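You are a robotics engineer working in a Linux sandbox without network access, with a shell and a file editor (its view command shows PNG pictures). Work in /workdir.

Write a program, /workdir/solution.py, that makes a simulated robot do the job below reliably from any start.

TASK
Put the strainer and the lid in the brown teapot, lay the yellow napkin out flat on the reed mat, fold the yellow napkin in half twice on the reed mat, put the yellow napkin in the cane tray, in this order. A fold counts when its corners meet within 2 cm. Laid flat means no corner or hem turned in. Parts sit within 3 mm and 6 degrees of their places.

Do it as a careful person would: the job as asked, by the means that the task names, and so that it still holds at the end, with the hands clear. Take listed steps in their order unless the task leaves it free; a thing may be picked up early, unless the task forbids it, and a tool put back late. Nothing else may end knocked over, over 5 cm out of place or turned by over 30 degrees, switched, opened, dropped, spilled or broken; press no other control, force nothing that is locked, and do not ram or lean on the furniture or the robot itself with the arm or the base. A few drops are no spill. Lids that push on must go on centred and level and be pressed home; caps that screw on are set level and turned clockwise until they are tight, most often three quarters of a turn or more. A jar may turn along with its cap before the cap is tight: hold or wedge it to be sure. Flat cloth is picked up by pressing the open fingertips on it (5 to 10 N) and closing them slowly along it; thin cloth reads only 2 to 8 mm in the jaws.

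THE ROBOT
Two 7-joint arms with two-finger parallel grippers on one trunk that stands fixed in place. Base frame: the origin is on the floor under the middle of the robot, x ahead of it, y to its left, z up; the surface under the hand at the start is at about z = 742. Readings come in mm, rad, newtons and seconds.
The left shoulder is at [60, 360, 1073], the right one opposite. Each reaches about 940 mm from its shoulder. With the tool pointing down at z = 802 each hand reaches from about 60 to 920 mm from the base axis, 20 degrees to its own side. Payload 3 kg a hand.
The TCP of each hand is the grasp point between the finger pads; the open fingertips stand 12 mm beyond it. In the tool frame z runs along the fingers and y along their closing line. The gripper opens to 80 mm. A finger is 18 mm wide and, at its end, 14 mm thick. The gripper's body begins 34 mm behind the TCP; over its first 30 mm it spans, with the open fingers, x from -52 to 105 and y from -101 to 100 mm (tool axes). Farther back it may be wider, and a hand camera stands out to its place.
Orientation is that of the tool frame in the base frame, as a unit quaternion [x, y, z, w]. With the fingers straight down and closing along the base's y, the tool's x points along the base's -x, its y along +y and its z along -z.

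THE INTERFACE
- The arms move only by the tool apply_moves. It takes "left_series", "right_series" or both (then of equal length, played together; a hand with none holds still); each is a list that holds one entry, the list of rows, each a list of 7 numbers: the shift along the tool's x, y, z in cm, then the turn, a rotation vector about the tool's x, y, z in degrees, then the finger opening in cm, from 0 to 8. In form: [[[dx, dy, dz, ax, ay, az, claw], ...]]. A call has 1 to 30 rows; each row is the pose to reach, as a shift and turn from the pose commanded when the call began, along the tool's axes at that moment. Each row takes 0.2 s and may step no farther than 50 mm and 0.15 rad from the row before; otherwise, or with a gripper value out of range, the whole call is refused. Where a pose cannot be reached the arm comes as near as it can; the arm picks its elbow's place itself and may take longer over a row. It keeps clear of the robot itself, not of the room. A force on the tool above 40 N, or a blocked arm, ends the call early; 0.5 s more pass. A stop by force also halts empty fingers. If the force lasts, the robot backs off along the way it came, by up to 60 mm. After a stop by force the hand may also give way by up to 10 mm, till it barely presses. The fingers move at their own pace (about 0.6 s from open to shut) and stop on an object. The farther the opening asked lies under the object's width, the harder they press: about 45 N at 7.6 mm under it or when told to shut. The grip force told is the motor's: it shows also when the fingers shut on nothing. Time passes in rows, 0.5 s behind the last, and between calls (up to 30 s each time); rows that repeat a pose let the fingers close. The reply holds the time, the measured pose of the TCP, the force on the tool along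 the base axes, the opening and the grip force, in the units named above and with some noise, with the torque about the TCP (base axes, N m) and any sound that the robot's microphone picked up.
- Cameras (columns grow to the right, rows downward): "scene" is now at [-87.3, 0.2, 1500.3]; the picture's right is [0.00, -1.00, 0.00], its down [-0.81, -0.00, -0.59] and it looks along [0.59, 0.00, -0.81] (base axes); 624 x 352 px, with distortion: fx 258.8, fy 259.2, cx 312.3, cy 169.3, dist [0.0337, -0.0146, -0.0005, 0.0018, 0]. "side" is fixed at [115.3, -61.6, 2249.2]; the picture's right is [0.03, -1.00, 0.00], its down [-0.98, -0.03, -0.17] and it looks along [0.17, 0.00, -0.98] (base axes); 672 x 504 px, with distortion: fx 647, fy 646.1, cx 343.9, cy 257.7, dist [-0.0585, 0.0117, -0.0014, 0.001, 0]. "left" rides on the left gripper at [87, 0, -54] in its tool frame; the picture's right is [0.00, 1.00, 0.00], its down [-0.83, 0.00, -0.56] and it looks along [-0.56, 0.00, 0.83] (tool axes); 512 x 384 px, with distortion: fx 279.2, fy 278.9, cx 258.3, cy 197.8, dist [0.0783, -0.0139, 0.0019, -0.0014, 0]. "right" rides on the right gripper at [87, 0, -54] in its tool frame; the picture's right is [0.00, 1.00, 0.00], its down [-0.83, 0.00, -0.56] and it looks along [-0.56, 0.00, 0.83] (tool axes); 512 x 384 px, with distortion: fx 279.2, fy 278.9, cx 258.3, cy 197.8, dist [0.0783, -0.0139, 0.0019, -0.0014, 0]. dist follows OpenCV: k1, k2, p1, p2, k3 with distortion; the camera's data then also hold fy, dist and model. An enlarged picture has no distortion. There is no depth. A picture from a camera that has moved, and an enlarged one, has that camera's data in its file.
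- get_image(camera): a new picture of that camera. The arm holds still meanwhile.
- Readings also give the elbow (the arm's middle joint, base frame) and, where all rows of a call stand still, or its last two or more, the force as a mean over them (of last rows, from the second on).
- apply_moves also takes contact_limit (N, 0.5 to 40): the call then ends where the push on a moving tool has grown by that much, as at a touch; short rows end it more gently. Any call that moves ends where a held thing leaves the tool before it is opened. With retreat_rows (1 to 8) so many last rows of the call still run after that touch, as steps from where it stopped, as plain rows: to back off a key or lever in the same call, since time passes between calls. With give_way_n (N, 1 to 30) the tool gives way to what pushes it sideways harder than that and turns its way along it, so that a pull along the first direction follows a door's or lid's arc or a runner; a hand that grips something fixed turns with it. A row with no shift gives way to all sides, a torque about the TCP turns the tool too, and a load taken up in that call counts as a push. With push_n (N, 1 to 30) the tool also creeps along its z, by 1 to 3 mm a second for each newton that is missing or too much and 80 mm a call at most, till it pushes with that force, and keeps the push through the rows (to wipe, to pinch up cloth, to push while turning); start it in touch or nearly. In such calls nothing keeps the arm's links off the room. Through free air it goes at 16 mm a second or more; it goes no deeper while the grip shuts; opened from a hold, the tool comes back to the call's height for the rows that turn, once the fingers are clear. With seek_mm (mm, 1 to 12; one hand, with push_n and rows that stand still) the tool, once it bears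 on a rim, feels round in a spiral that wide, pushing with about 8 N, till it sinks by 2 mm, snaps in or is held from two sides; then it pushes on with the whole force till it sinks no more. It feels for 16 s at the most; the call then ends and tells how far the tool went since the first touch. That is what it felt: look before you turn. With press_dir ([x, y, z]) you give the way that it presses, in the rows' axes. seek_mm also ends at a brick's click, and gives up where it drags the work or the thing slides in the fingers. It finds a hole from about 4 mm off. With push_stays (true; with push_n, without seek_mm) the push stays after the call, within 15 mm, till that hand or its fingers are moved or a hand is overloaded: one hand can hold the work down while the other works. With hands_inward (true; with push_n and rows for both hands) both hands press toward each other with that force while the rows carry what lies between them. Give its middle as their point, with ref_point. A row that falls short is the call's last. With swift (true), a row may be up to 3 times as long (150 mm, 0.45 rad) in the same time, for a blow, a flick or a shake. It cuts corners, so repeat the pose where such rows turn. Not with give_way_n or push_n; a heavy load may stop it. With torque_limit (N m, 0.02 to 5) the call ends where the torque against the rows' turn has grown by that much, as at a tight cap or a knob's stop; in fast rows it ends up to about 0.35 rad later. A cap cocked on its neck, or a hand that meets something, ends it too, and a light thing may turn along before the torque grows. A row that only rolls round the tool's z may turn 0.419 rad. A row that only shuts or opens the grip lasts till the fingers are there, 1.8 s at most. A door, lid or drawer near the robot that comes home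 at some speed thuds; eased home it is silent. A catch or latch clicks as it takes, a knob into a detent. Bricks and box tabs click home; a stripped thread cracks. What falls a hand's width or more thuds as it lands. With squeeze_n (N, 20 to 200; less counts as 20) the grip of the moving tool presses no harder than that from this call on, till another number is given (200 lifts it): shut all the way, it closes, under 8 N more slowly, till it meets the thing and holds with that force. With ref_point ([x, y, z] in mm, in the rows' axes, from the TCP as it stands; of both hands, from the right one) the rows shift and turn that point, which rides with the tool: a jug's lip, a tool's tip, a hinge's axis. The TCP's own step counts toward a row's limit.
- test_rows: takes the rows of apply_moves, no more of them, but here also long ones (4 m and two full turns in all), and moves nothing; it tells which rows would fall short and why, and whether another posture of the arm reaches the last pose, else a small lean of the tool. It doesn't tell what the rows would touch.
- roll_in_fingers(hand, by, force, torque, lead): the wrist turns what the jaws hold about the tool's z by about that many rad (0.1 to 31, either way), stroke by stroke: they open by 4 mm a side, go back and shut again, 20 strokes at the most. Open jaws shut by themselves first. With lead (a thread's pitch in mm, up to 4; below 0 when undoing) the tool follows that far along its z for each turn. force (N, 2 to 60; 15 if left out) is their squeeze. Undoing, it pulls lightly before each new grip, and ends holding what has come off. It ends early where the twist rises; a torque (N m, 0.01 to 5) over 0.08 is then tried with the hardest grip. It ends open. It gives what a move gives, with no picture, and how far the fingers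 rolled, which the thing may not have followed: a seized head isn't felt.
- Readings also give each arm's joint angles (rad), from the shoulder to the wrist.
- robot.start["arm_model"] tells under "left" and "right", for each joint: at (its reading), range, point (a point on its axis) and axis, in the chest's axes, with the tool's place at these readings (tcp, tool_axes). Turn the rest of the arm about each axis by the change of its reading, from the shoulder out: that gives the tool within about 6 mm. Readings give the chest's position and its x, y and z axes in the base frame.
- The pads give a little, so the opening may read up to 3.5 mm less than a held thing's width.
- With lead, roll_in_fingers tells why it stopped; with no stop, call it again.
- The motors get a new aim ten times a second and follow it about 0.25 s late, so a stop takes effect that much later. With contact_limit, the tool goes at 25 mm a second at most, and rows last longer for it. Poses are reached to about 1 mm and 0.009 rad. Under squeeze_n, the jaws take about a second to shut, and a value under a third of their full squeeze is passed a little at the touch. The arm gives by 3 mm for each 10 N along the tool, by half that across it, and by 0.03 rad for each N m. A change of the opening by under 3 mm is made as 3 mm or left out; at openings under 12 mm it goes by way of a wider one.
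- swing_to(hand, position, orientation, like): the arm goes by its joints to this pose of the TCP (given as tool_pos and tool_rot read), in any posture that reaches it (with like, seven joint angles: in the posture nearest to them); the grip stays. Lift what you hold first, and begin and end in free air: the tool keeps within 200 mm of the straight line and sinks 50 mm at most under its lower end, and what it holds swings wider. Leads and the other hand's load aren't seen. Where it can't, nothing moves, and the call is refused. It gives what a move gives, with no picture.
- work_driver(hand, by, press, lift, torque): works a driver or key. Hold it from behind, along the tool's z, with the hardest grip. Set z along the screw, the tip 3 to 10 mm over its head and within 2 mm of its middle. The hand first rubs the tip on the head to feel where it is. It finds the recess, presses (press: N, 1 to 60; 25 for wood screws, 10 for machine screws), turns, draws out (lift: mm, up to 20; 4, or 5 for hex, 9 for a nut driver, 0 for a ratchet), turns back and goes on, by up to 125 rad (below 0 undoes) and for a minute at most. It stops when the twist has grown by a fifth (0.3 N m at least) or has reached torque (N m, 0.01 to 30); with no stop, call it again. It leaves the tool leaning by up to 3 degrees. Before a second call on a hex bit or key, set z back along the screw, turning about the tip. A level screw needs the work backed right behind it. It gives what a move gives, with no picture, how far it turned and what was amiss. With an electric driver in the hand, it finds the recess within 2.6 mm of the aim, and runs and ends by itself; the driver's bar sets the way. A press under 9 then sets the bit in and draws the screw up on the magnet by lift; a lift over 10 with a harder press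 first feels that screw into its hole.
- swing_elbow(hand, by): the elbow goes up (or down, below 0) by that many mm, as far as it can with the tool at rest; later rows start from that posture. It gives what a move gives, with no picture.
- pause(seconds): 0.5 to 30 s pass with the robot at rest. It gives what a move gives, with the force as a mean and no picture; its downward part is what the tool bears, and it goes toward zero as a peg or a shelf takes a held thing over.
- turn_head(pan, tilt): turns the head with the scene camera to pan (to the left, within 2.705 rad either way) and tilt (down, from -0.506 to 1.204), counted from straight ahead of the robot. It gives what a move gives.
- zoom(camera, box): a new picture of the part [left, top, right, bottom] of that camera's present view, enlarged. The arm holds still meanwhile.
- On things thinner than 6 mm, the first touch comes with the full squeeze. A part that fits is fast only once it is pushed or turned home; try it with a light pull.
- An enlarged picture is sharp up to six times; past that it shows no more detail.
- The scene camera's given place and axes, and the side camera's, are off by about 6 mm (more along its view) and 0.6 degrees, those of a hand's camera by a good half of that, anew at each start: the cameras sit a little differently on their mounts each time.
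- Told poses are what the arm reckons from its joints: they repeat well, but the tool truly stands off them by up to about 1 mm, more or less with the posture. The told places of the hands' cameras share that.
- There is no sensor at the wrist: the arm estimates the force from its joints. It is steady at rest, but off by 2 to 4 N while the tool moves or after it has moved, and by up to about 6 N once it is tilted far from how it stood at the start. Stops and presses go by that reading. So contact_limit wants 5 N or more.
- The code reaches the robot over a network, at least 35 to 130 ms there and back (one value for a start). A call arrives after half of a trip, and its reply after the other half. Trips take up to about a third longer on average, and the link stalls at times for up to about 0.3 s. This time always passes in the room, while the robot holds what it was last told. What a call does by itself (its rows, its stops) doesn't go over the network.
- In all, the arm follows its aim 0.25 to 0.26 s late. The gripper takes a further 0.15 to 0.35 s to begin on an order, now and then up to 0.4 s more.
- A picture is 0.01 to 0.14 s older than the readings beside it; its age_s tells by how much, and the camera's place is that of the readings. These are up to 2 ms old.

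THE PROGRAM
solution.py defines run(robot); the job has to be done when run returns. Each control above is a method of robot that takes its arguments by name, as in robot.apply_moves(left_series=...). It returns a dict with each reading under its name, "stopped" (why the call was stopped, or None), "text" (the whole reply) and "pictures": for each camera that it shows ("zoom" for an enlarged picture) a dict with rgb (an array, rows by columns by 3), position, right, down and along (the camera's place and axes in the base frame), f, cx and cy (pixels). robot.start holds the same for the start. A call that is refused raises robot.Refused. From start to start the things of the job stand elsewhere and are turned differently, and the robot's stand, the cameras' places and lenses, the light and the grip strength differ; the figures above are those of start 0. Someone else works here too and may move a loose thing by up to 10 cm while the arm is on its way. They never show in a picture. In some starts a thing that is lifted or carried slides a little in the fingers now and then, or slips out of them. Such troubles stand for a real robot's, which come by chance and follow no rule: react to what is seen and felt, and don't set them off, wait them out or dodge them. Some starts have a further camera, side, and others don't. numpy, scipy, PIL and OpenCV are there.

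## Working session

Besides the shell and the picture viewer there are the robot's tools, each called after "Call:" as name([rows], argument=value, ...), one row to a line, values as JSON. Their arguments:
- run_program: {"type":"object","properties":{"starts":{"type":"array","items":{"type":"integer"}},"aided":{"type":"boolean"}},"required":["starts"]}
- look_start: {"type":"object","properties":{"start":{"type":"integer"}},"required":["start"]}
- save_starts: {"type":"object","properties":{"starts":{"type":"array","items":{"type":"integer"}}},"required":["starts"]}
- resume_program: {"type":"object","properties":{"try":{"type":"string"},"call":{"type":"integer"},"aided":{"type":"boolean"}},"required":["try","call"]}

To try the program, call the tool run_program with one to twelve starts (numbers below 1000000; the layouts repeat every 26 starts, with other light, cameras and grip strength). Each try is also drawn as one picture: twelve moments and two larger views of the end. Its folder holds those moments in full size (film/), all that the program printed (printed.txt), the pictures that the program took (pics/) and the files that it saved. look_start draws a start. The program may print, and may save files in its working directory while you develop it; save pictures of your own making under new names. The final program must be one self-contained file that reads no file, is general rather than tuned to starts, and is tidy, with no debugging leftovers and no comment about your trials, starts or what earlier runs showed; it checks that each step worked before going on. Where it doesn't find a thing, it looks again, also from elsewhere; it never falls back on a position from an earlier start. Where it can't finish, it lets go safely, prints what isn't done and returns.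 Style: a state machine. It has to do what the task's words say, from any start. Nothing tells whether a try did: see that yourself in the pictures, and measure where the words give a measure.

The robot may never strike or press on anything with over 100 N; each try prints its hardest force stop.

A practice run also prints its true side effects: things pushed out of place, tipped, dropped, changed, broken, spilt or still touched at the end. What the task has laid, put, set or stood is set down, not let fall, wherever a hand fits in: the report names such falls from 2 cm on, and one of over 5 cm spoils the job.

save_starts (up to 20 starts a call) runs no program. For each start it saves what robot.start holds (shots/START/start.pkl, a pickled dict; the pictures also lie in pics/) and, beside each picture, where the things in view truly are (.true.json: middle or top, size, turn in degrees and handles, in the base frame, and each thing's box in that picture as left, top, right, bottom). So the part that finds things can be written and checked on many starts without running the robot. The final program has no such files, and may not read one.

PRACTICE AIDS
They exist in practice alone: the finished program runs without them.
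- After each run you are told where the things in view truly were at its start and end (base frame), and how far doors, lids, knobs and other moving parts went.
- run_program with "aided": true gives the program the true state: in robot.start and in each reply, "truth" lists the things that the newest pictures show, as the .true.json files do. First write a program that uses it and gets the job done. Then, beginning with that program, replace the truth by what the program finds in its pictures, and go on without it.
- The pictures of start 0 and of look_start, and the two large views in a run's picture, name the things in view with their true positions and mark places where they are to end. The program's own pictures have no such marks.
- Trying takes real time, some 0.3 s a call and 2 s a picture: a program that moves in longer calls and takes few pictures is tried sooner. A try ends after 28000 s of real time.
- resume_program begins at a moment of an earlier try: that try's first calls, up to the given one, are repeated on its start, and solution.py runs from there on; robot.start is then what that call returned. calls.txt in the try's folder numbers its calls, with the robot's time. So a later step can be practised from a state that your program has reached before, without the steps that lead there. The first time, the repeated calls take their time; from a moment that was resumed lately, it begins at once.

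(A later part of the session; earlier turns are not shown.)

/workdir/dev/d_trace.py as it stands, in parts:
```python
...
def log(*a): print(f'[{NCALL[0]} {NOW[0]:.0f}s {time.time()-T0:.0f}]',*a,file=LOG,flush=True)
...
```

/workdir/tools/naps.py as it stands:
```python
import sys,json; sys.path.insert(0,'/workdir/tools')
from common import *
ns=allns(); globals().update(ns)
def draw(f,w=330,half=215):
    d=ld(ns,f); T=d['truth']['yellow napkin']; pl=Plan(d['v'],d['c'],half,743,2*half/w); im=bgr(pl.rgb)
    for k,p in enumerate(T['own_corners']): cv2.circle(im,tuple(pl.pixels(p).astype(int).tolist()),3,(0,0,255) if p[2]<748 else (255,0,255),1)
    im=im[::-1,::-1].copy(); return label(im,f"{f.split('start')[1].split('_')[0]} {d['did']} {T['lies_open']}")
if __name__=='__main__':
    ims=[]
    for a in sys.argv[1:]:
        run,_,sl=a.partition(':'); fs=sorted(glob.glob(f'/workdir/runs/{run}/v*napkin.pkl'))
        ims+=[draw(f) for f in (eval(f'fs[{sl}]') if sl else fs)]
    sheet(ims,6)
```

```bash
cd /workdir; nproc; cat > tools/cures.py <<'E'
import sys,glob,re,numpy as np
from collections import defaultdict
R=defaultdict(list)
for run in sys.argv[1].split(','):
  for f in sorted(glob.glob(f'/workdir/runs/{run}*/log.txt')):
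    prev=None; act=None; press=''; n=0
    for l in open(f):
        if 'STATE iron' in l: act='noop'; n=0
        if '   press' in l and act=='noop': act='iron'; press=l.split('press')[1].strip()
        if 'STATE comb' in l: act='comb'
        if 'STATE turn_round' in l: act='turn'
        m=re.search(r'NAPKIN after (\S*) area (\d+).*flaws (\[.*?\])? open (\S+)',l)
        if not m: continue
        cur=np.array(m[3][1:-1].split(),float) if m[3] else None
        if act in('noop','iron','comb') and prev is not None and cur is not None:
            k=int(m[1][-1]); R[act,k].append((round(prev[k]),round(cur[k]),f.split('start')[1][:3]))
        act=None; prev=cur
for k in sorted(R): print(k,len(R[k]),' '.join(f'{a}>{b}' if k[0]!='noop' else c for a,b,c in sorted(R[k])))
E
python3 tools/cures.py 080,081,082,083; grep -h "TEST\|STATE\|slide\|pinch\|NAPKIN" runs/083_start259/log.txt | sed -n 14,150p | cut -c1-230 | grep -v "STATE spread\|STATE smooth\|STATE choose" | head -75
```

```text
2
('comb', 0) 44 2>2 2>2 3>1 4>3 5>4 5>6 6>6 6>6 7>6 7>9 8>-8 8>2 8>5 8>9 9>-4 9>-3 9>9 10>-9 10>2 11>-4 11>0 11>2 12>9 12>13 12>14 13>-5 13>14 14>-4 14>12 14>15 15>15 16>-5 16>14 19>-8 19>-7 19>-4 20>-7 23>-7 25>5 30>-5 31>1 32>-9 38>-6 38>3
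('comb', 2) 59 2>2 3>1 4>3 4>4 4>5 4>5 4>5 5>4 5>5 6>-1 6>4 6>6 6>6 6>6 6>6 6>6 6>6 6>7 6>7 6>7 6>7 6>7 6>7 6>8 7>6 7>7 7>7 7>7 7>8 8>4 8>4 8>6 8>7 8>7 8>8 8>8 8>8 9>1 9>8 10>4 10>4 11>-4 11>9 11>13 12>9 13>9 14>16 15>-4 15>8 16>6 17>10 19>-2 23>4 24>14 29>10 36>1 36>3 39>33 45>36
('comb', 3) 9 3>3 4>2 5>2 5>2 5>5 6>6 7>6 11>-2 15>7
('comb', 4) 29 2>2 3>-4 4>1 4>2 4>4 5>4 5>5 6>6 7>6 7>7 8>9 8>10 12>-3 13>15 14>13 15>5 17>3 21>8 22>32 23>5 25>4 27>-5 27>12 28>-3 29>0 30>5 32>-8 38>16 42>23
('comb', 6) 31 2>0 3>-3 3>4 5>2 5>4 5>6 6>-5 6>2 7>-4 7>0 7>13 8>-3 8>5 9>8 9>9 10>12 12>-5 12>11 14>12 15>-6 15>-5 16>-1 17>-2 20>-6 20>-2 22>4 22>23 25>-4 26>5 27>23 33>26
('comb', 7) 11 3>4 4>3 4>4 4>4 5>-5 5>3 5>5 5>6 9>-2 11>-8 11>1
('iron', 0) 23 1>-3 2>6 3>0 3>1 3>10 4>0 4>6 5>-8 5>6 6>7 6>8 6>8 6>8 7>6 9>-1 9>12 9>15 10>11 12>-8 13>9 14>-8 14>14 15>-5
('iron', 1) 3 1>-7 2>-3 4>3
('iron', 2) 20 1>-4 2>-8 3>8 3>10 5>-3 6>-1 7>-5 7>-2 8>-3 8>1 9>0 9>3 10>-4 10>2 10>9 13>11 14>-1 16>11 33>45 36>45
('iron', 3) 8 1>-8 1>-7 2>-8 3>-2 3>3 3>4 5>-1 5>0
('iron', 4) 31 2>-6 2>-5 2>-2 2>0 2>3 3>-7 3>-6 3>-3 3>4 3>4 3>4 4>6 5>-4 5>-2 5>4 5>6 6>-4 6>2 6>4 6>5 7>-2 8>1 9>-7 10>-5 12>-1 12>5 14>-4 15>9 16>9 23>31 32>46
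('iron', 5) 12 1>-7 1>-3 2>-5 2>0 3>-2 3>0 3>1 3>1 4>-1 4>0 4>1 7>-4
('iron', 6) 17 0>-6 1>-1 2>-2 3>-3 4>-9 4>-4 4>-3 5>-9 6>6 7>8 8>8 11>8 12>9 12>30 13>0 23>27 23>28
('iron', 7) 11 1>-7 2>1 3>-2 3>-1 4>-2 4>1 4>1 4>1 5>-4 5>-2 6>9
('noop', 0) 2 169 169
('noop', 2) 30 237 246 168 241 168 185 168 248 248 248 248 248 248 248 257 248 248 248 248 248 248 248 248 248 248 248 248 248 248 257
('noop', 3) 6 172 168 174 174 165 243
('noop', 4) 2 181 259
('noop', 7) 10 182 182 186 255 182 255 214 214 221 221
[77 124s 203] STATE seat_part
[85 137s 226] STATE check_seat ('rainer', [770.0, -624.0, 808.0], 0) ('ot lid', [771.0, -625.0, 846.0], 0) ('teapot', [770.0, -621.0, 785.0], 0)
[89 143s 235] NAPKIN after  area 24 box [168.5 181.9] flaws  open 0.25 near 117 all 187 [[505, 102, 741], [543, 33, 741], [684, 48, 741], [591, 112, 772]] 
[89 143s 235] STATE drag
[95 155s 263]    pinch True [(array([687.4,  66.8]), 258, 0, 0)] [3.2]
[101 168s 328] NAPKIN after drag area 32 box [139.5 290.1] flaws  open 0.32 near 119 all 286 [[539, -66, 743], [601, 14, 741], [618, 209, 741], [595, 94, 762]] 
[102 168s 329] STATE lay
[107 179s 376]    pinch True [(array([513.7,  65.4]), -69, 14, 0), (array([554.2, -39.4]), 156, 14, 1)] [2.4, 2.0]
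[115 201s 468] NAPKIN after lay area 48 box [189.2 290.5] flaws  open 0.47 near 152 all 299 [[491, -292, 743], [569, -322, 743], [771, -189, 764], [621, -176, 747]] 
[116 201s 471]    TEST ['left hand would fall short: row 11, 12, 13, 14 (row 11: the arm is stretched; short by 14.0 mm and 0.105 rad; another posture of the arm reaches the last pose)']
[117 201s 473]    TEST ['left hand would fall short: row 11, 12, 13, 14 (row 11: the arm is stretched; short by 14.0 mm and 0.105 rad; another posture of the arm reaches the last pose)']
[117 201s 473] STATE drag
[123 213s 509]    pinch True [(array([ 568.7, -293.5]), 186, 0, 0)] [3.2]
[129 228s 582] NAPKIN after drag area 55 box [211.8 289.7] flaws  open 0.54 near 203 all 297 [[651, 21, 741], [603, 39, 741], [479, -205, 765], [676, -249, 743]] 
[130 228s 583] STATE lay
[135 242s 630]    pinch True [(array([667.4, -44.2]), -93, 14, 0), (array([ 657.9, -228.1]), 42, 14, 1)] [1.6, 2.0]
[140 256s 689] NAPKIN after lay area 95 box [291.1 296.2] flaws [ 1.3 -8.2 -6.8 11.3  9.  -7.5 -1.1  4.6] open 0.91 near 280 all 399 [[720, -78, 743], [482, -76, 743], [496, -359, 768], [775, -347, 745]] L[297 290 280 289 409 407]
[140 256s 689] STATE comb
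[140 256s 689]    slide False [ 649.2 -208.5] 92.42318406079148 [175.8 -16.8]
[140 256s 689] STATE turn_round
[143 265s 713]    slide True [ 624.2 -209.6] 46.21159203039574 [  0.3 -16.8] 87.57681593920852
[145 271s 721] NAPKIN after turn_round area 80 box [282.3 294. ] flaws  open 0.78 near 253 all 352 [[668, -67, 743], [497, -253, 743], [747, -381, 768], [849, -259, 745]] 
[146 271s 722] STATE lay
[151 281s 743]    pinch False [(array([649.9, -74.3]), -125, 0, 0), (array([ 528.4, -249.4]), 100, 0, 1)] [0.0, 2.0]
[157 290s 761] NAPKIN after lay area 80 box [282.8 292. ] flaws  open 0.77 near 232 all 331 [[664, -64, 743], [527, -251, 743], [740, -385, 769], [849, -258, 745]] 
[158 290s 762] STATE lay
[163 301s 785]    pinch False [(array([715.1, -91.2]), -57, 14, 0), (array([ 820. , -252.6]), 78, 14, 1)] [0.0, 2.0]
[169 309s 801] NAPKIN after lay area 81 box [287.6 288.6] flaws  open 0.77 near 233 all 338 [[664, -62, 743], [527, -251, 743], [737, -391, 769], [813, -247, 742]] 
[170 309s 802] STATE lay
[175 320s 828]    pinch True [(array([664.4, -66.8]), -175, 14, 0), (array([ 550.6, -201.6]), 95, 14, 0)] [2.0, 1.6]
[181 336s 882] NAPKIN after lay area 87 box [287.4 294.6] flaws [33.5 11.2 -9.  -5.3 20.8 -8.3 14.5 -7.5] open 0.83 near 224 all 363 [[498, -123, 743], [537, -333, 743], [756, -378, 757], [713, -133, 743]] L[293 285 286 244 379 40
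[181 336s 883] STATE tauten
[186 350s 912] NAPKIN after tauten area 89 box [289.1 294.2] flaws [37.9  9.3 -9.2 -6.1 19.2 -9.3 10.5 -8. ] open 0.86 near 226 all 376 [[479, -136, 743], [538, -358, 743], [761, -384, 753], [705, -139, 743]] L[285 284 293 271 390
[186 350s 912] STATE comb
[189 358s 935]    slide True [ 585.6 -251.6] 95.44554100476624 [-138.9   22.8]
[190 360s 940] STATE centre
[192 366s 959]    slide True [ 555.9 -218.4] 95.44554100476624 [152.8   0. ]
[194 370s 967] NAPKIN after comb0 area 96 box [291.6 302.5] flaws [ 3.   0.6 -7.9 -5.8 19.7 -9.5 -3.8 -3. ] open 0.91 near 264 all 407 [[474, -135, 743], [507, -397, 749], [779, -405, 752], [727, -155, 743]] L[284 288 292 279 392 
[194 370s 967] STATE comb
[194 370s 967]    slide False [ 656.5 -264.7] 94.52310412639562 [195.4  40.2]
[194 370s 967] STATE turn_round
[194 370s 967]    slide False [ 631.6 -266.7] 47.26155206319781 [-7.1 40.2] 85.47689587360438
[194 370s 967]    slide False [ 631.6 -266.7] 62.26155206319781 [-7.1 40.2] 85.47689587360438
[194 370s 967]    slide False [ 631.6 -266.7] 32.26155206319781 [-7.1 40.2] 85.47689587360438
[196 372s 970] NAPKIN after turn_round area 96 box [291.4 302.2] flaws [ 3.   0.8 -8.2 -5.7 20.4 -9.7 -4.2 -3.3] open 0.91 near 264 all 407 [[474, -135, 743], [507, -397, 749], [779, -405, 752], [727, -155, 743]] L[285 289 292 279
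[196 372s 970] STATE iron
[197 372s 972]    TEST ['left hand would fall short: row 18, 19, 20, 21, 22, 23, 24 (row 18: the arm is stretched; short by 33.0 mm and 0.087 rad; no clear posture reaches the last pose from here']
[198 372s 974]    TEST ['left hand would fall short: row 18, 19, 20, 21, 22, 23, 24 (row 18: the arm is stretched; short by 30.0 mm and 0.087 rad; no clear posture reaches the last pose from here']
[199 372s 976]    TEST ['left hand would fall short: row 18, 19, 20, 21, 22, 23, 24 (row 18: the arm is stretched; short by 30.0 mm and 0.087 rad; no clear posture reaches the last pose from here']
[200 372s 985]    TEST ['left hand would fall short: row 25, 26, 27, 28, 29, 30 (row 25: the arm is stretched; short by 18.0 mm and 0.07 rad; no clear posture reaches the last pose from here)', 'right hand would fall short: row 19
[201 372s 994]    TEST ['left hand would fall short: row 24, 25, 26, 27, 28, 29, 30 (row 24: the arm is stretched; short by 9.0 mm and 0.035 rad; no clear posture reaches the last pose from here)', 'right hand would fall short: ro
[202 372s 1003]    TEST ['left hand would fall short: row 25, 26, 27, 28, 29, 30 (row 25: the arm is stretched; short by 32.0 mm and 0.209 rad; no clear posture reaches the last pose from here)', 'right hand would fall short: row 
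[204 374s 1006] NAPKIN after iron4 area 96 box [291.2 302.7] flaws [ 3.2  0.6 -7.8 -5.5 19.9 -9.4 -3.6 -2.8] open 0.91 near 264 all 407 [[474, -135, 743], [507, -397, 749], [779, -405, 752], [727, -155, 743]] L[285 289 292 279 393
[204 374s 1006] STATE lay_again
[205 374s 1007] STATE lay
[210 384s 1045]    pinch True [(array([ 498.7, -151.5]), -130, 0, 1), (array([ 516.6, -365. ]), 95, 0, 0)] [1.6, 2.0]
[216 398s 1130] NAPKIN after lay area 93 box [293.6 294.5] flaws [11.5  1.8 -8.5 -7.4 17.9 -7.2  1.8  6.2] open 0.89 near 257 all 396 [[490, -110, 744], [500, -349, 752], [754, -405, 760], [743, -149, 743]] L[271 293 294 264 381 4
[216 398s 1130] STATE tauten
[221 411s 1158] NAPKIN after tauten area 97 box [294.6 296.7] flaws [ 4.3  1.4 -7.1 -7.1 17.9 -9.3 -6.3  0.6] open 0.92 near 259 all 407 [[489, -99, 745], [505, -364, 748], [759, -403, 760], [743, -149, 743]] L[273 291 297 281 389
[221 411s 1158] STATE comb
[221 411s 1158]    slide False [ 658.6 -251.1] 88.35379966408881 [172.6  23.9]
[221 411s 1158] STATE turn_round
[224 422s 1192]    slide True [ 633.6 -250.4] 44.176899832044406 [-9.1 23.9] 91.64620033591119
[226 427s 1202] NAPKIN after turn_round area 75 box [291.7 293.3] flaws  open 0.73 near 256 all 379 [[481, -262, 745], [725, -365, 748], [856, -315, 752], [694, -120, 743]] 
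[227 427s 1203] STATE lay
[232 436s 1233]    pinch False [(array([ 732. , -134.6]), -60, 20, 0), (array([ 832.1, -307.9]), 75, 0, 1)] [0.0, 2.0]
[240 446s 1258] NAPKIN after lay area 75 box [283.9 292.6] flaws  open 0.72 near 255 all 362 [[481, -261, 745], [724, -367, 748], [838, -321, 743], [694, -120, 743]] 
[241 446s 1259] STATE lay
[246 455s 1285]    pinch False [(array([ 660.3, -119.6]), -136, 0, 0), (array([ 512.8, -261.5]), 89, 0, 1)] [0.0, 2.0]
[250 463s 1302] NAPKIN after lay area 73 box [280.8 283.3] flaws  open 0.7 near 227 all 317 [[526, -274, 743], [719, -372, 748], [839, -321, 743], [693, -120, 743]] 
[250 463s 1302] STATE drag
[256 473s 1328]    pinch True [(array([ 794.8, -291.2]), 420, 0, 0)] [2.0]
[263 495s 1403] NAPKIN after drag area 43 box [180.3 291.4] flaws  open 0.43 near 217 all 309 [[599, -269, 744], [659, -190, 748], [605, 40, 741], [503, -151, 757]] 
[264 495s 1404] STATE lay
[269 504s 1441]    pinch True [(array([618.2,   0.1]), -33, 14, 0), (array([ 653.6, -170.6]), 57, 14, 0)] [2.4, 2.0]
```

```bash
cd /workdir; cat > tools/presses.py <<'E'
import sys,glob,re,numpy as np
rows=[]
for run in sys.argv[1].split(','):
  for f in sorted(glob.glob(f'/workdir/runs/{run}*/log.txt')):
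    pr=None
    for l in open(f):
        if '   press' in l: pr=eval(l.split('press')[1])
        if '   pinch' in l and pr:
            s=re.sub(r'array\(\[\s*(\S+?),?\s+(\S+?)\s*\]\)',r'(\1,\2)',l.split('pinch')[1]); ok,rest=s.strip().split(' ',1); i=rest.index(')] ')+2
            G=eval(rest[:i].replace(',,',',')); O=eval(rest[i:])
            if len(G)!=2 or len(pr)!=2: continue
            for h,g,o,p in zip('LR',G,O,pr):
                r=np.hypot(g[0][0]-60,g[0][1]-(360 if h=='L' else -360)); rows.append((r,h,g[2],g[3],p[0],p[1],o,f.split('start')[1][:3],g[1]))
            pr=None
R=np.array([(r[0],r[4],r[5],r[6]) for r in rows])
for a in range(300,900,60):
    m=(R[:,0]>=a)&(R[:,0]<a+60)
    if m.any(): print(a,m.sum(),'bear',np.median(R[m,1]),'F',np.median(R[m,2]),'miss',(R[m,3]<.8).sum())
for r in sorted(rows):
    if r[6]<.8: print(round(r[0]),*r[1:])
E
python3 tools/presses.py 080,081,082,083; python3 tools/naps.py 083_start259:4:10 083_start259:14:20 083_start259:-18::3 083_start247:-6:
```

```text
Traceback (most recent call last):
  File "/workdir/tools/presses.py", line 10, in <module>
    G=eval(rest[:i].replace(',,',',')); O=eval(rest[i:])
  File "<string>", line 1, in <module>
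NameError: name 'array' is not defined. Did you forget to import 'array'?
```

View /tmp/m.png

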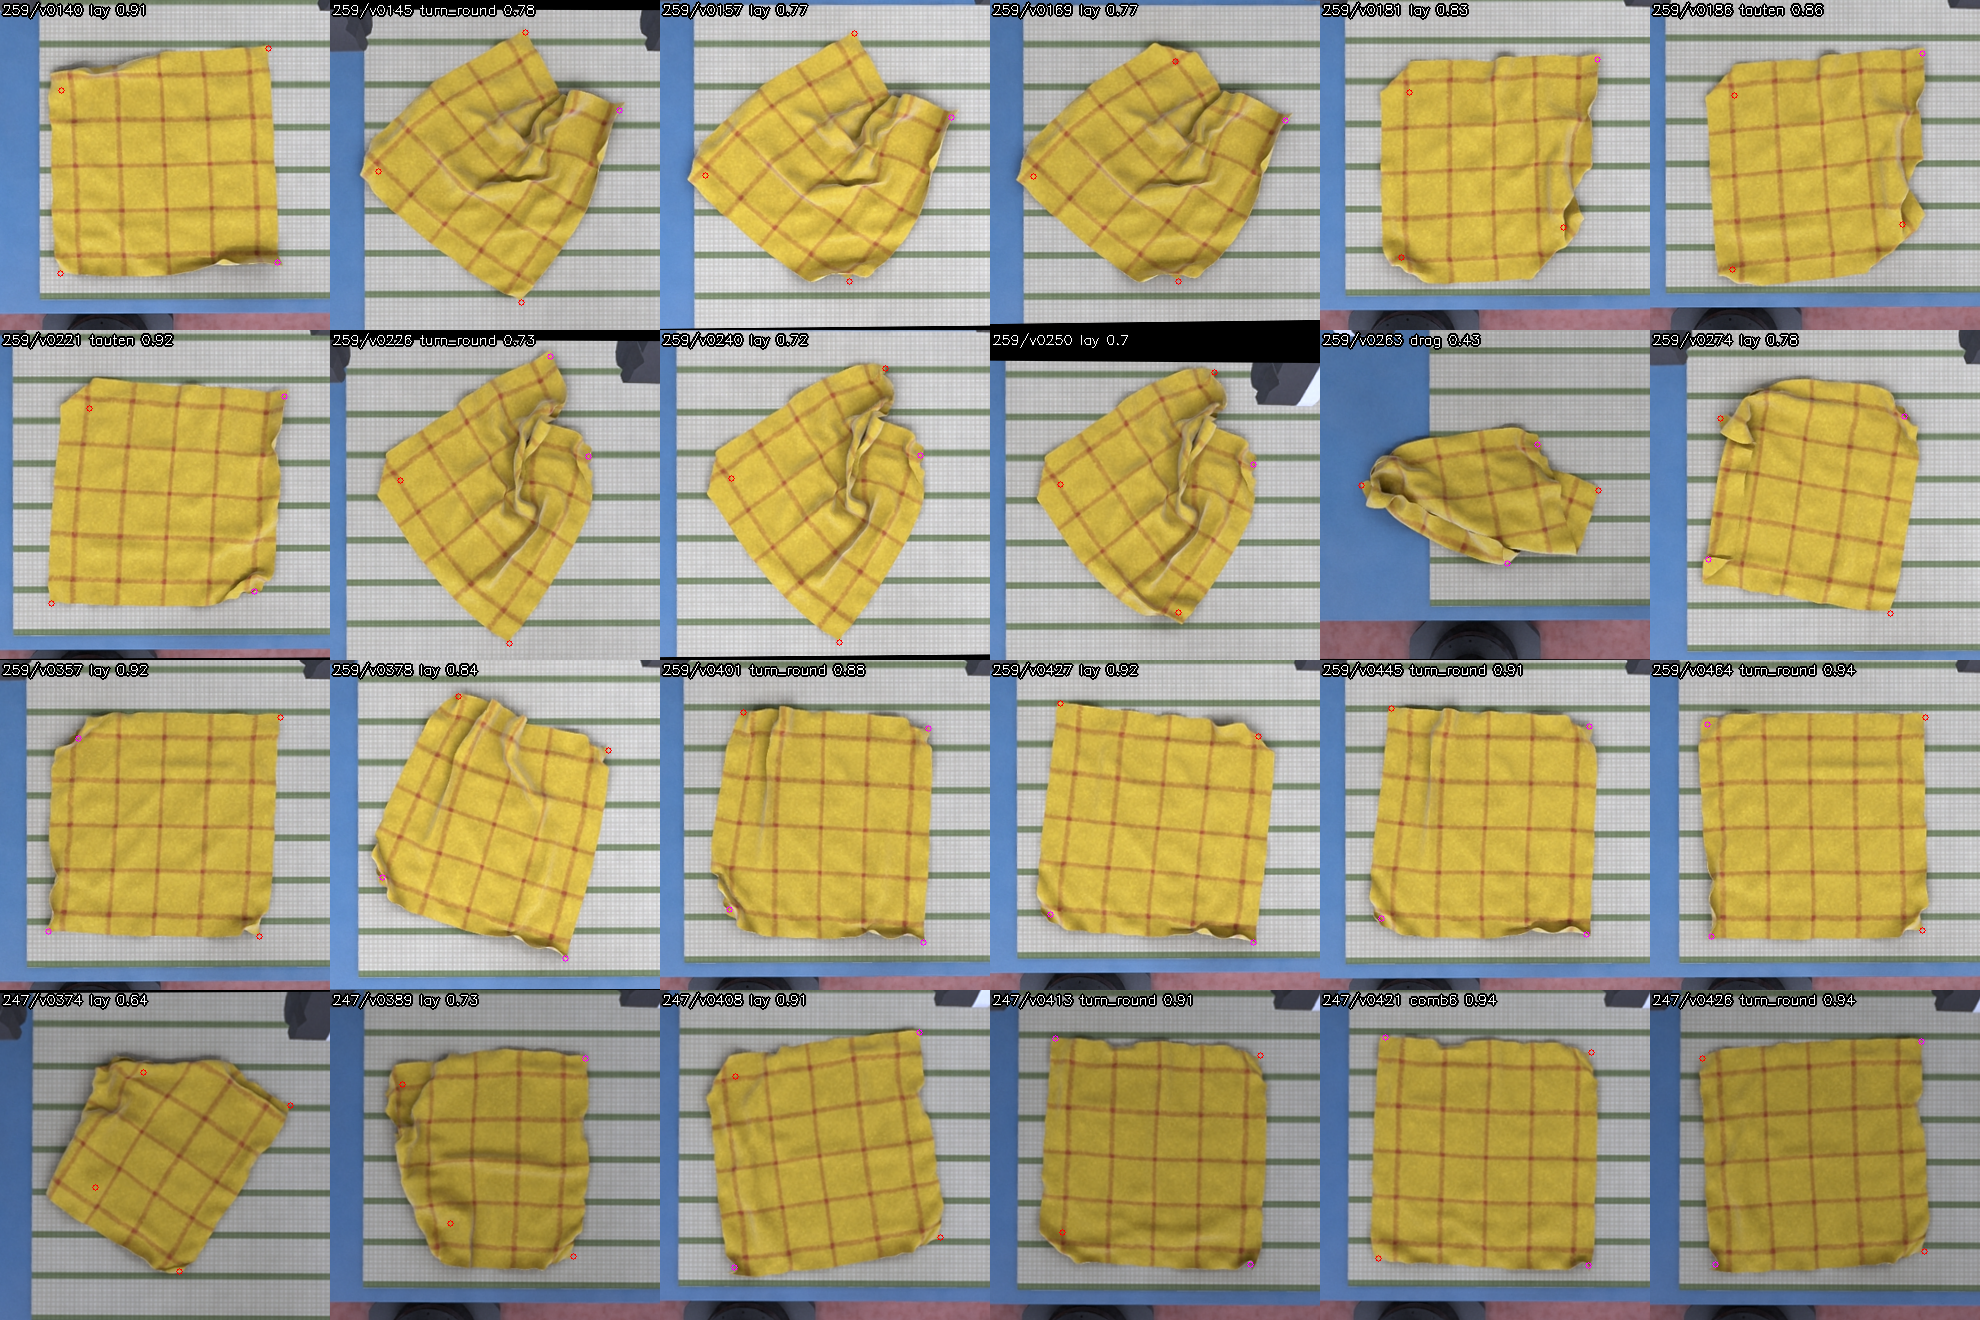

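```bash
cd /workdir; sed -i 's/^rows=\[\]/rows=[]; array=np.array/' tools/presses.py; sed -i "s/s=re.sub(.*l.split('pinch')\[1\]); ok/s=l.split('pinch')[1]; ok/" tools/presses.py; python3 tools/presses.py 080,081,082,083;  grep -h "press\|pinch" runs/083_start259/log.txt | cut -c1-150 | head -60
```

```text
300 1 bear 0.5 F 6.6 miss 0
360 27 bear -0.1 F 7.1 miss 1
420 108 bear 0.1 F 6.1 miss 4
480 121 bear 0.1 F 5.9 miss 7
540 132 bear 0.2 F 4.65 miss 2
600 139 bear 0.1 F 4.6 miss 2
660 117 bear 0.3 F 4.2 miss 6
720 71 bear 0.1 F 3.6 miss 7
780 30 bear 0.45 F 4.35 miss 7
384 R 0 1 -0.3 23.6 0.0 255 -47
444 R 14 0 -0.1 10.9 0.0 255 -45
454 R 0 1 0.2 8.2 0.0 248 134
455 L 0 1 -0.6 9.7 0.0 243 -131
478 L 14 1 -0.6 3.7 0.7 166 -21
492 R 0 1 -0.1 4.4 0.0 246 135
499 L 14 1 0.7 4.7 0.0 218 -38
503 R 0 1 0.0 6.5 0.0 247 136
523 R 0 1 0.0 9.4 0.0 174 141
529 R 0 0 0.7 2.8 0.0 221 144
531 L 14 1 0.7 6.5 0.0 218 -40
540 L 14 1 -0.3 1.9 0.0 188 50
583 L 0 0 0.6 3.4 0.0 246 -142
598 R 14 0 0.6 2.6 0.0 180 9
610 R 14 1 0.8 4.6 0.0 180 14
612 L 0 1 0.7 5.6 0.0 210 -142
665 L 14 1 0.8 2.0 0.0 166 -65
667 R 0 0 1.0 4.2 0.0 251 85
667 L 20 0 0.2 -0.9 0.0 216 -80
695 L 14 1 -0.3 2.1 0.0 173 -53
708 R 14 1 0.7 4.9 0.0 187 115
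718 L 0 1 0.0 4.2 0.0 208 -134
728 L 0 1 0.0 1.3 0.0 257 -48
729 R 14 0 1.4 3.1 0.0 246 135
733 L 0 0 2.4 -0.5 0.0 259 -125
747 R 14 1 -0.0 4.1 0.0 184 72
749 L 0 1 0.0 1.7 0.4 257 -50
753 R 0 1 0.0 0.8 0.0 182 135
768 L 0 0 2.8 -0.2 0.0 259 -136
795 L 14 0 2.5 1.0 0.0 259 -57
805 L 14 1 1.9 -0.7 0.0 259 -56
821 L 14 1 1.9 1.8 0.0 221 -48
822 L 14 1 2.4 -0.5 0.0 259 -48
826 L 16 1 2.0 0.4 0.0 221 -47
834 L 20 0 3.7 -0.1 0.0 259 -60
836 L 20 1 1.6 0.9 0.0 221 -42
[92 150s 247]    press [(0.8, 9.7)]
[95 155s 263]    pinch True [(array([687.4,  66.8]), 258, 0, 0)] [3.2]
[104 175s 346]    press [(-0.9, 9.4), (1.3, 6.9)]
[107 179s 376]    pinch True [(array([513.7,  65.4]), -69, 14, 0), (array([554.2, -39.4]), 156, 14, 1)] [2.4, 2.0]
[110 190s 440]    press [(-0.6, 11.1), (1.1, 8.8)]
[120 210s 491]    press [(0.7, 6.9)]
[123 213s 509]    pinch True [(array([ 568.7, -293.5]), 186, 0, 0)] [3.2]
[132 233s 592]    press [(-0.3, 0.3), (0.1, 6.6)]
[135 242s 630]    pinch True [(array([667.4, -44.2]), -93, 14, 0), (array([ 657.9, -228.1]), 42, 14, 1)] [1.6, 2.0]
[137 250s 676]    press [(3.3, -0.6), (0.2, 5.5)]
[148 277s 730]    press [(2.4, -0.5), (0.1, 7.2)]
[151 281s 743]    pinch False [(array([649.9, -74.3]), -125, 0, 0), (array([ 528.4, -249.4]), 100, 0, 1)] [0.0, 2.0]
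[160 296s 770]    press [(2.5, 1.0), (0.2, 3.9)]
[163 301s 785]    pinch False [(array([715.1, -91.2]), -57, 14, 0), (array([ 820. , -252.6]), 78, 14, 1)] [0.0, 2.0]
[172 316s 814]    press [(2.3, 0.1), (-0.0, 6.9)]
[175 320s 828]    pinch True [(array([664.4, -66.8]), -175, 14, 0), (array([ 550.6, -201.6]), 95, 14, 0)] [2.0, 1.6]
[178 329s 870]    press [(2.4, 1.6), (2.3, 11.9)]
[207 380s 1020]    press [(2.1, -0.8), (-0.3, 8.9)]
[210 384s 1045]    pinch True [(array([ 498.7, -151.5]), -130, 0, 1), (array([ 516.6, -365. ]), 95, 0, 0)] [1.6, 2.0]
[213 392s 1111]    press [(3.7, 2.3), (-0.1, 9.8)]
[229 433s 1214]    press [(3.7, -0.1), (0.0, 6.2)]
[232 436s 1233]    pinch False [(array([ 732. , -134.6]), -60, 20, 0), (array([ 832.1, -307.9]), 75, 0, 1)] [0.0, 2.0]
[243 452s 1270]    press [(2.8, -0.2), (0.1, 7.7)]
[246 455s 1285]    pinch False [(array([ 660.3, -119.6]), -136, 0, 0), (array([ 512.8, -261.5]), 89, 0, 1)] [0.0, 2.0]
[253 469s 1313]    press [(0.4, 4.7)]
[256 473s 1328]    pinch True [(array([ 794.8, -291.2]), 420, 0, 0)] [2.0]
[266 500s 1416]    press [(2.4, -0.6), (-0.0, 4.9)]
[269 504s 1441]    pinch True [(array([618.2,   0.1]), -33, 14, 0), (array([ 653.6, -170.6]), 57, 14, 0)] [2.4, 2.0]
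[271 512s 1486]    press [(3.4, -0.5), (0.2, 6.0)]
[277 525s 1512]    press [(1.9, -0.7), (-0.3, 7.4)]
[280 529s 1527]    pinch False [(array([ 525. , -297.6]), -56, 14, 1), (array([ 711.2, -334.7]), 169, 14, 0)] [0.0, 2.4]
[287 544s 1562]    press [(2.2, 0.1), (0.1, 7.2)]
[290 548s 1579]    pinch True [(array([ 560.9, -116.7]), -98, 0, 0), (array([ 534.5, -316.7]), 127, 0, 1)] [1.6, 1.6]
[293 556s 1626]    press [(4.1, 2.5), (0.1, 5.2)]
[303 573s 1682]    press [(2.4, -0.5), (-0.3, 6.7)]
[306 577s 1696]    pinch False [(array([ 489.2, -341.3]), -48, 14, 1), (array([ 656. , -351.4]), 177, 14, 0)] [0.0, 8.4]
[314 593s 1728]    press [(0.5, 4.5)]
[317 597s 1746]    pinch True [(array([ 745. , -186.5]), -68, 0, 0)] [3.2]
[330 616s 1859]    press [(1.9, 1.8), (0.4, 7.6)]
[333 620s 1878]    pinch True [(array([603.1,  29.8]), -158, 0, 0), (array([ 506.9, -197.4]), 112, 0, 0)] [2.4, 2.8]
[336 628s 1927]    press [(4.4, 4.5), (1.4, 11.4)]
[349 641s 2016]    press [(2.7, 0.7), (0.1, 8.1)]
[352 645s 2036]    pinch True [(array([655.3, -94.4]), -33, 0, 0), (array([ 707. , -331.6]), 57, 0, 1)] [2.0, 2.0]
[354 653s 2073]    press [(3.2, -1.3), (0.1, 6.9)]
[367 684s 2145]    press [(2.8, -0.7), (-0.1, 5.2)]
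[370 689s 2165]    pinch False [(array([625.2, -91. ]), -24, 14, 0), (array([ 805.5, -172.3]), 111, 14, 1)] [0.8, 2.0]
[387 712s 2242]    press [(-0.6, 1.6), (0.6, 4.8)]
[390 716s 2261]    pinch True [(array([611.7, -92.1]), 18, 14, 0), (array([ 791.7, -184.4]), 108, 14, 0)] [2.4, 2.0]
[393 725s 2306]    press [(0.5, 3.0), (0.1, 4.6)]
[413 773s 2422]    press [(-0.3, 2.8), (-0.1, 6.4)]
[419 789s 2455]    press [(-0.5, 1.8), (-0.1, 3.7)]
[422 793s 2476]    pinch True [(array([740.1, -98.2]), -43, 14, 1), (array([ 747.2, -295. ]), 92, 14, 0)] [2.0, 1.6]
[424 801s 2517]    press [(-0.3, 1.1), (0.3, 5.0)]
[456 885s 2710]    press [(-0.5, 5.0), (0.3, 7.0)]
[476 936s 2888]    press [(-0.4, 2.6), (0.1, 4.2)]
```

```bash
cd /workdir; grep -h "   move \|TEXT\|SWING\|STOP" runs/083_start259/log.txt | cut -c1-260 | head -40; for f in runs/08[23]*/log.txt; do echo $f $(grep -c "   move True" $f) $(grep -c "TEXT.*short" $f); done; grep -h "TEXT.*short" runs/08[0-3]*/log.txt | cut -c1-250 | sed 's/^[^]]*\]//' | head -30
```

```text
[8 13s 22]    TEXT ['left hand out of reach, approached as far as the arm can: row 9 (row 9: the arm is stretched; short by 5.0 mm and 0.105 rad)']
[8 13s 22]    move False {'left': (0.0, 0.0), 'right': (0.0, 0.0)}
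[25 44s 67]    STOP stopped in row 5 (left hand): the force on the tool changed by as much as was asked; the c [57.6, 80.0]
[25 44s 67]    move False {'left': (0.0, 0.0)}
[31 55s 82]    STOP stopped in row 5 (right hand): the force on the tool changed by as much as was asked; the  [79.6, 80.0]
[31 55s 82]    move False {'right': (0.0, 0.0)}
[50 80s 129]    STOP stopped in row 14 (right hand): the force on the tool changed by as much as was asked; the [79.6, 57.6]
[50 80s 129]    move False {'right': (0.0, 0.0)}
[56 90s 144]    TEXT ['left hand out of reach, approached as far as the arm can: row 6 (row 6: the arm is stretched; short by 5.0 mm and 0.07 rad)']
[56 90s 144]    move False {'left': (0.0, 0.0), 'right': (1.8, 0.003)}
[58 92s 146]    TEXT ['left hand out of reach, approached as far as the arm can: row 2 (row 2: the arm is stretched; short by 8.0 mm and 0.105 rad)']
[58 92s 146]    move False {'left': (0.0, 0.0)}
[59 96s 150]    SWING left False
[68 108s 182]    STOP stopped in row 5 (left hand): the force on the tool changed by as much as was asked; the c [16.8, 79.6]
[68 108s 182]    move False {'left': (0.0, 0.0)}
[71 119s 194]    SWING left True
[84 135s 223]    STOP stopped in row 7 (right hand): the force on the tool changed by as much as was asked; the  [80.0, 16.8]
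[84 135s 223]    move False {'right': (0.0, 0.0)}
[95 155s 263]    move True {'left': (3.7, 0.011)}
[96 160s 284]    move True {'left': (6.5, 0.012)}
[107 179s 376]    move True {'left': (3.8, 0.013), 'right': (1.1, 0.006)}
[113 199s 463]    SWING left True
[114 201s 466]    SWING right True
[137 250s 676]    TEXT ['left hand out of reach, approached as far as the arm can: row 2 (row 2: the arm is stretched; short by 4.0 mm and 0.0 rad)']
[139 256s 687]    move True {'right': (0.4, 0.001), 'left': (4.1, 0.012)}
[143 265s 713]    move True {'left': (4.2, 0.011), 'right': (0.6, 0.009)}
[144 271s 719]    move True {'right': (0.5, 0.004), 'left': (3.6, 0.008)}
[151 281s 743]    move True {'left': (4.4, 0.007), 'right': (1.1, 0.003)}
[154 288s 755]    move True {'right': (0.6, 0.008), 'left': (4.0, 0.011)}
[156 290s 760]    move True {'right': (0.3, 0.003), 'left': (3.7, 0.009)}
[163 301s 785]    move True {'left': (5.5, 0.008), 'right': (0.9, 0.004)}
[166 307s 797]    move True {'right': (0.6, 0.005), 'left': (4.0, 0.005)}
[168 309s 800]    move True {'right': (0.3, 0.005), 'left': (3.8, 0.005)}
[175 320s 828]    move True {'left': (4.7, 0.008), 'right': (1.1, 0.004)}
[184 345s 904]    move True {'left': (4.6, 0.009), 'right': (1.1, 0.007)}
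[190 360s 940]    move True {'left': (4.0, 0.01), 'right': (1.0, 0.005)}
[192 366s 959]    move True {'left': (5.1, 0.007), 'right': (1.0, 0.004)}
[193 370s 966]    move True {'right': (0.6, 0.002), 'left': (3.8, 0.008)}
[203 374s 1004]    move True {'right': (0.8, 0.009), 'left': (3.7, 0.01)}
[210 384s 1045]    move True {'left': (4.1, 0.008), 'right': (1.4, 0.006)}
runs/082_start208/log.txt 0 0
runs/082_start209/log.txt 0 0
runs/082_start210/log.txt 2 3
runs/082_start212/log.txt 0 0
runs/082_start213/log.txt 0 0
runs/082_start214/log.txt 2 4
runs/082_start216/log.txt 3 4
runs/082_start218/log.txt 0 0
runs/082_start221/log.txt 19 0
runs/082_start224/log.txt 1 2
runs/082_start227/log.txt 0 0
runs/082_start228/log.txt 3 3
runs/083_start237/log.txt 2 1
runs/083_start241/log.txt 0 0
runs/083_start243/log.txt 1 0
runs/083_start245/log.txt 0 0
runs/083_start246/log.txt 1 2
runs/083_start247/log.txt 3 1
runs/083_start248/log.txt 0 0
runs/083_start249/log.txt 8 1
runs/083_start251/log.txt 2 0
runs/083_start255/log.txt 2 0
runs/083_start257/log.txt 0 0
runs/083_start259/log.txt 40 5
    TEXT ['right hand out of reach, approached as far as the arm can: row 4 (row 4: the arm is stretched; short by 11.0 mm and 0.0 rad)']
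    TEXT ['left hand out of reach, approached as far as the arm can: row 23 (row 23: the arm would meet the other arm; short by 22.0 mm and 0.0 rad)']
    TEXT ["left hand out of reach, approached as far as the arm can: row 6 (row 6: the arm can't take that pose from this posture; short by 29.0 mm and 0.035 rad)"]
    TEXT ['left hand out of reach, approached as far as the arm can: row 7 (row 7: joint 6, 7 at its end (1 is at the shoulder); short by 11.0 mm and 0.052 rad)']
    TEXT ['left hand out of reach, approached as far as the arm can: row 1 (row 1: joint 6, 7 at its end (1 is at the shoulder); short by 21.0 mm and 0.017 rad)']
    TEXT ['left hand out of reach, approached as far as the arm can: row 5 (row 5: the arm would meet the other arm; short by 6.0 mm and 0.0 rad)']
    TEXT ['left hand out of reach, approached as far as the arm can: row 25 (row 25: the arm would meet the other arm; short by 11.0 mm and 0.035 rad)']
    TEXT ['left hand out of reach, approached as far as the arm can: row 2 (row 2: the arm would meet the other arm; short by 7.0 mm and 0.017 rad)']
    TEXT ['left hand out of reach, approached as far as the arm can: row 1 (row 1: the arm would meet the other arm; short by 37.0 mm and 0.122 rad)']
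    TEXT ['left hand out of reach, approached as far as the arm can: row 25 (row 25: the arm would meet the other arm; short by 40.0 mm and 0.14 rad)', 'right hand out of reach, approached as far as the arm can: row 25 (row 25: the arm
    TEXT ['right hand out of reach, approached as far as the arm can: row 2 (row 2: the arm would meet the other arm; short by 15.0 mm and 0.017 rad)']
    TEXT ['left hand out of reach, approached as far as the arm can: row 2 (row 2: the arm would meet the other arm; short by 12.0 mm and 0.035 rad)']
    TEXT ['left hand out of reach, approached as far as the arm can: row 1 (row 1: the arm would meet the other arm; short by 43.0 mm and 0.105 rad)']
    TEXT ['left hand out of reach, approached as far as the arm can: row 24 (row 24: the arm would meet the other arm; short by 39.0 mm and 0.14 rad)']
    TEXT ['left hand out of reach, approached as far as the arm can: row 1 (row 1: the arm would meet the other arm; short by 44.0 mm and 0.0 rad)']
    TEXT ['left hand out of reach, approached as far as the arm can: row 1 (row 1: the arm would meet the other arm; short by 40.0 mm and 0.14 rad)']
    TEXT ['left hand out of reach, approached as far as the arm can: row 24 (row 24: the arm would meet the other arm; short by 38.0 mm and 0.122 rad)']
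    TEXT ['left hand out of reach, approached as far as the arm can: row 2 (row 2: the arm would meet the other arm; short by 22.0 mm and 0.07 rad)']
    TEXT ['left hand out of reach, approached as far as the arm can: row 1 (row 1: the arm would meet the other arm; short by 34.0 mm and 0.105 rad)']
    TEXT ['left hand out of reach, approached as far as the arm can: row 23 (row 23: the arm would meet the other arm; short by 10.0 mm and 0.035 rad)']
    TEXT ['left hand out of reach, approached as far as the arm can: row 2 (row 2: the arm would meet the other arm; short by 27.0 mm and 0.07 rad)']
    TEXT ['left hand out of reach, approached as far as the arm can: row 1 (row 1: the arm would meet the other arm; short by 29.0 mm and 0.07 rad)']
    TEXT ['left hand out of reach, approached as far as the arm can: row 24 (row 24: the arm would meet the other arm; short by 10.0 mm and 0.035 rad)']
    TEXT ['left hand out of reach, approached as far as the arm can: row 1 (row 1: the arm would meet the other arm; short by 24.0 mm and 0.0 rad)']
    TEXT ['left hand out of reach, approached as far as the arm can: row 1 (row 1: the arm would meet the other arm; short by 25.0 mm and 0.087 rad)']
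    TEXT ['left hand out of reach, approached as far as the arm can: row 24 (row 24: the arm would meet the other arm; short by 40.0 mm and 0.14 rad)']
    TEXT ['left hand out of reach, approached as far as the arm can: row 2 (row 2: the arm would meet the other arm; short by 28.0 mm and 0.087 rad)']
    TEXT ['left hand out of reach, approached as far as the arm can: row 1 (row 1: the arm would meet the other arm; short by 44.0 mm and 0.14 rad)']
    TEXT ['left hand out of reach, approached as far as the arm can: row 24 (row 24: the arm would meet the other arm; short by 10.0 mm and 0.035 rad)']
    TEXT ['left hand out of reach, approached as far as the arm can: row 2 (row 2: the arm would meet the other arm; short by 29.0 mm and 0.07 rad)']
```

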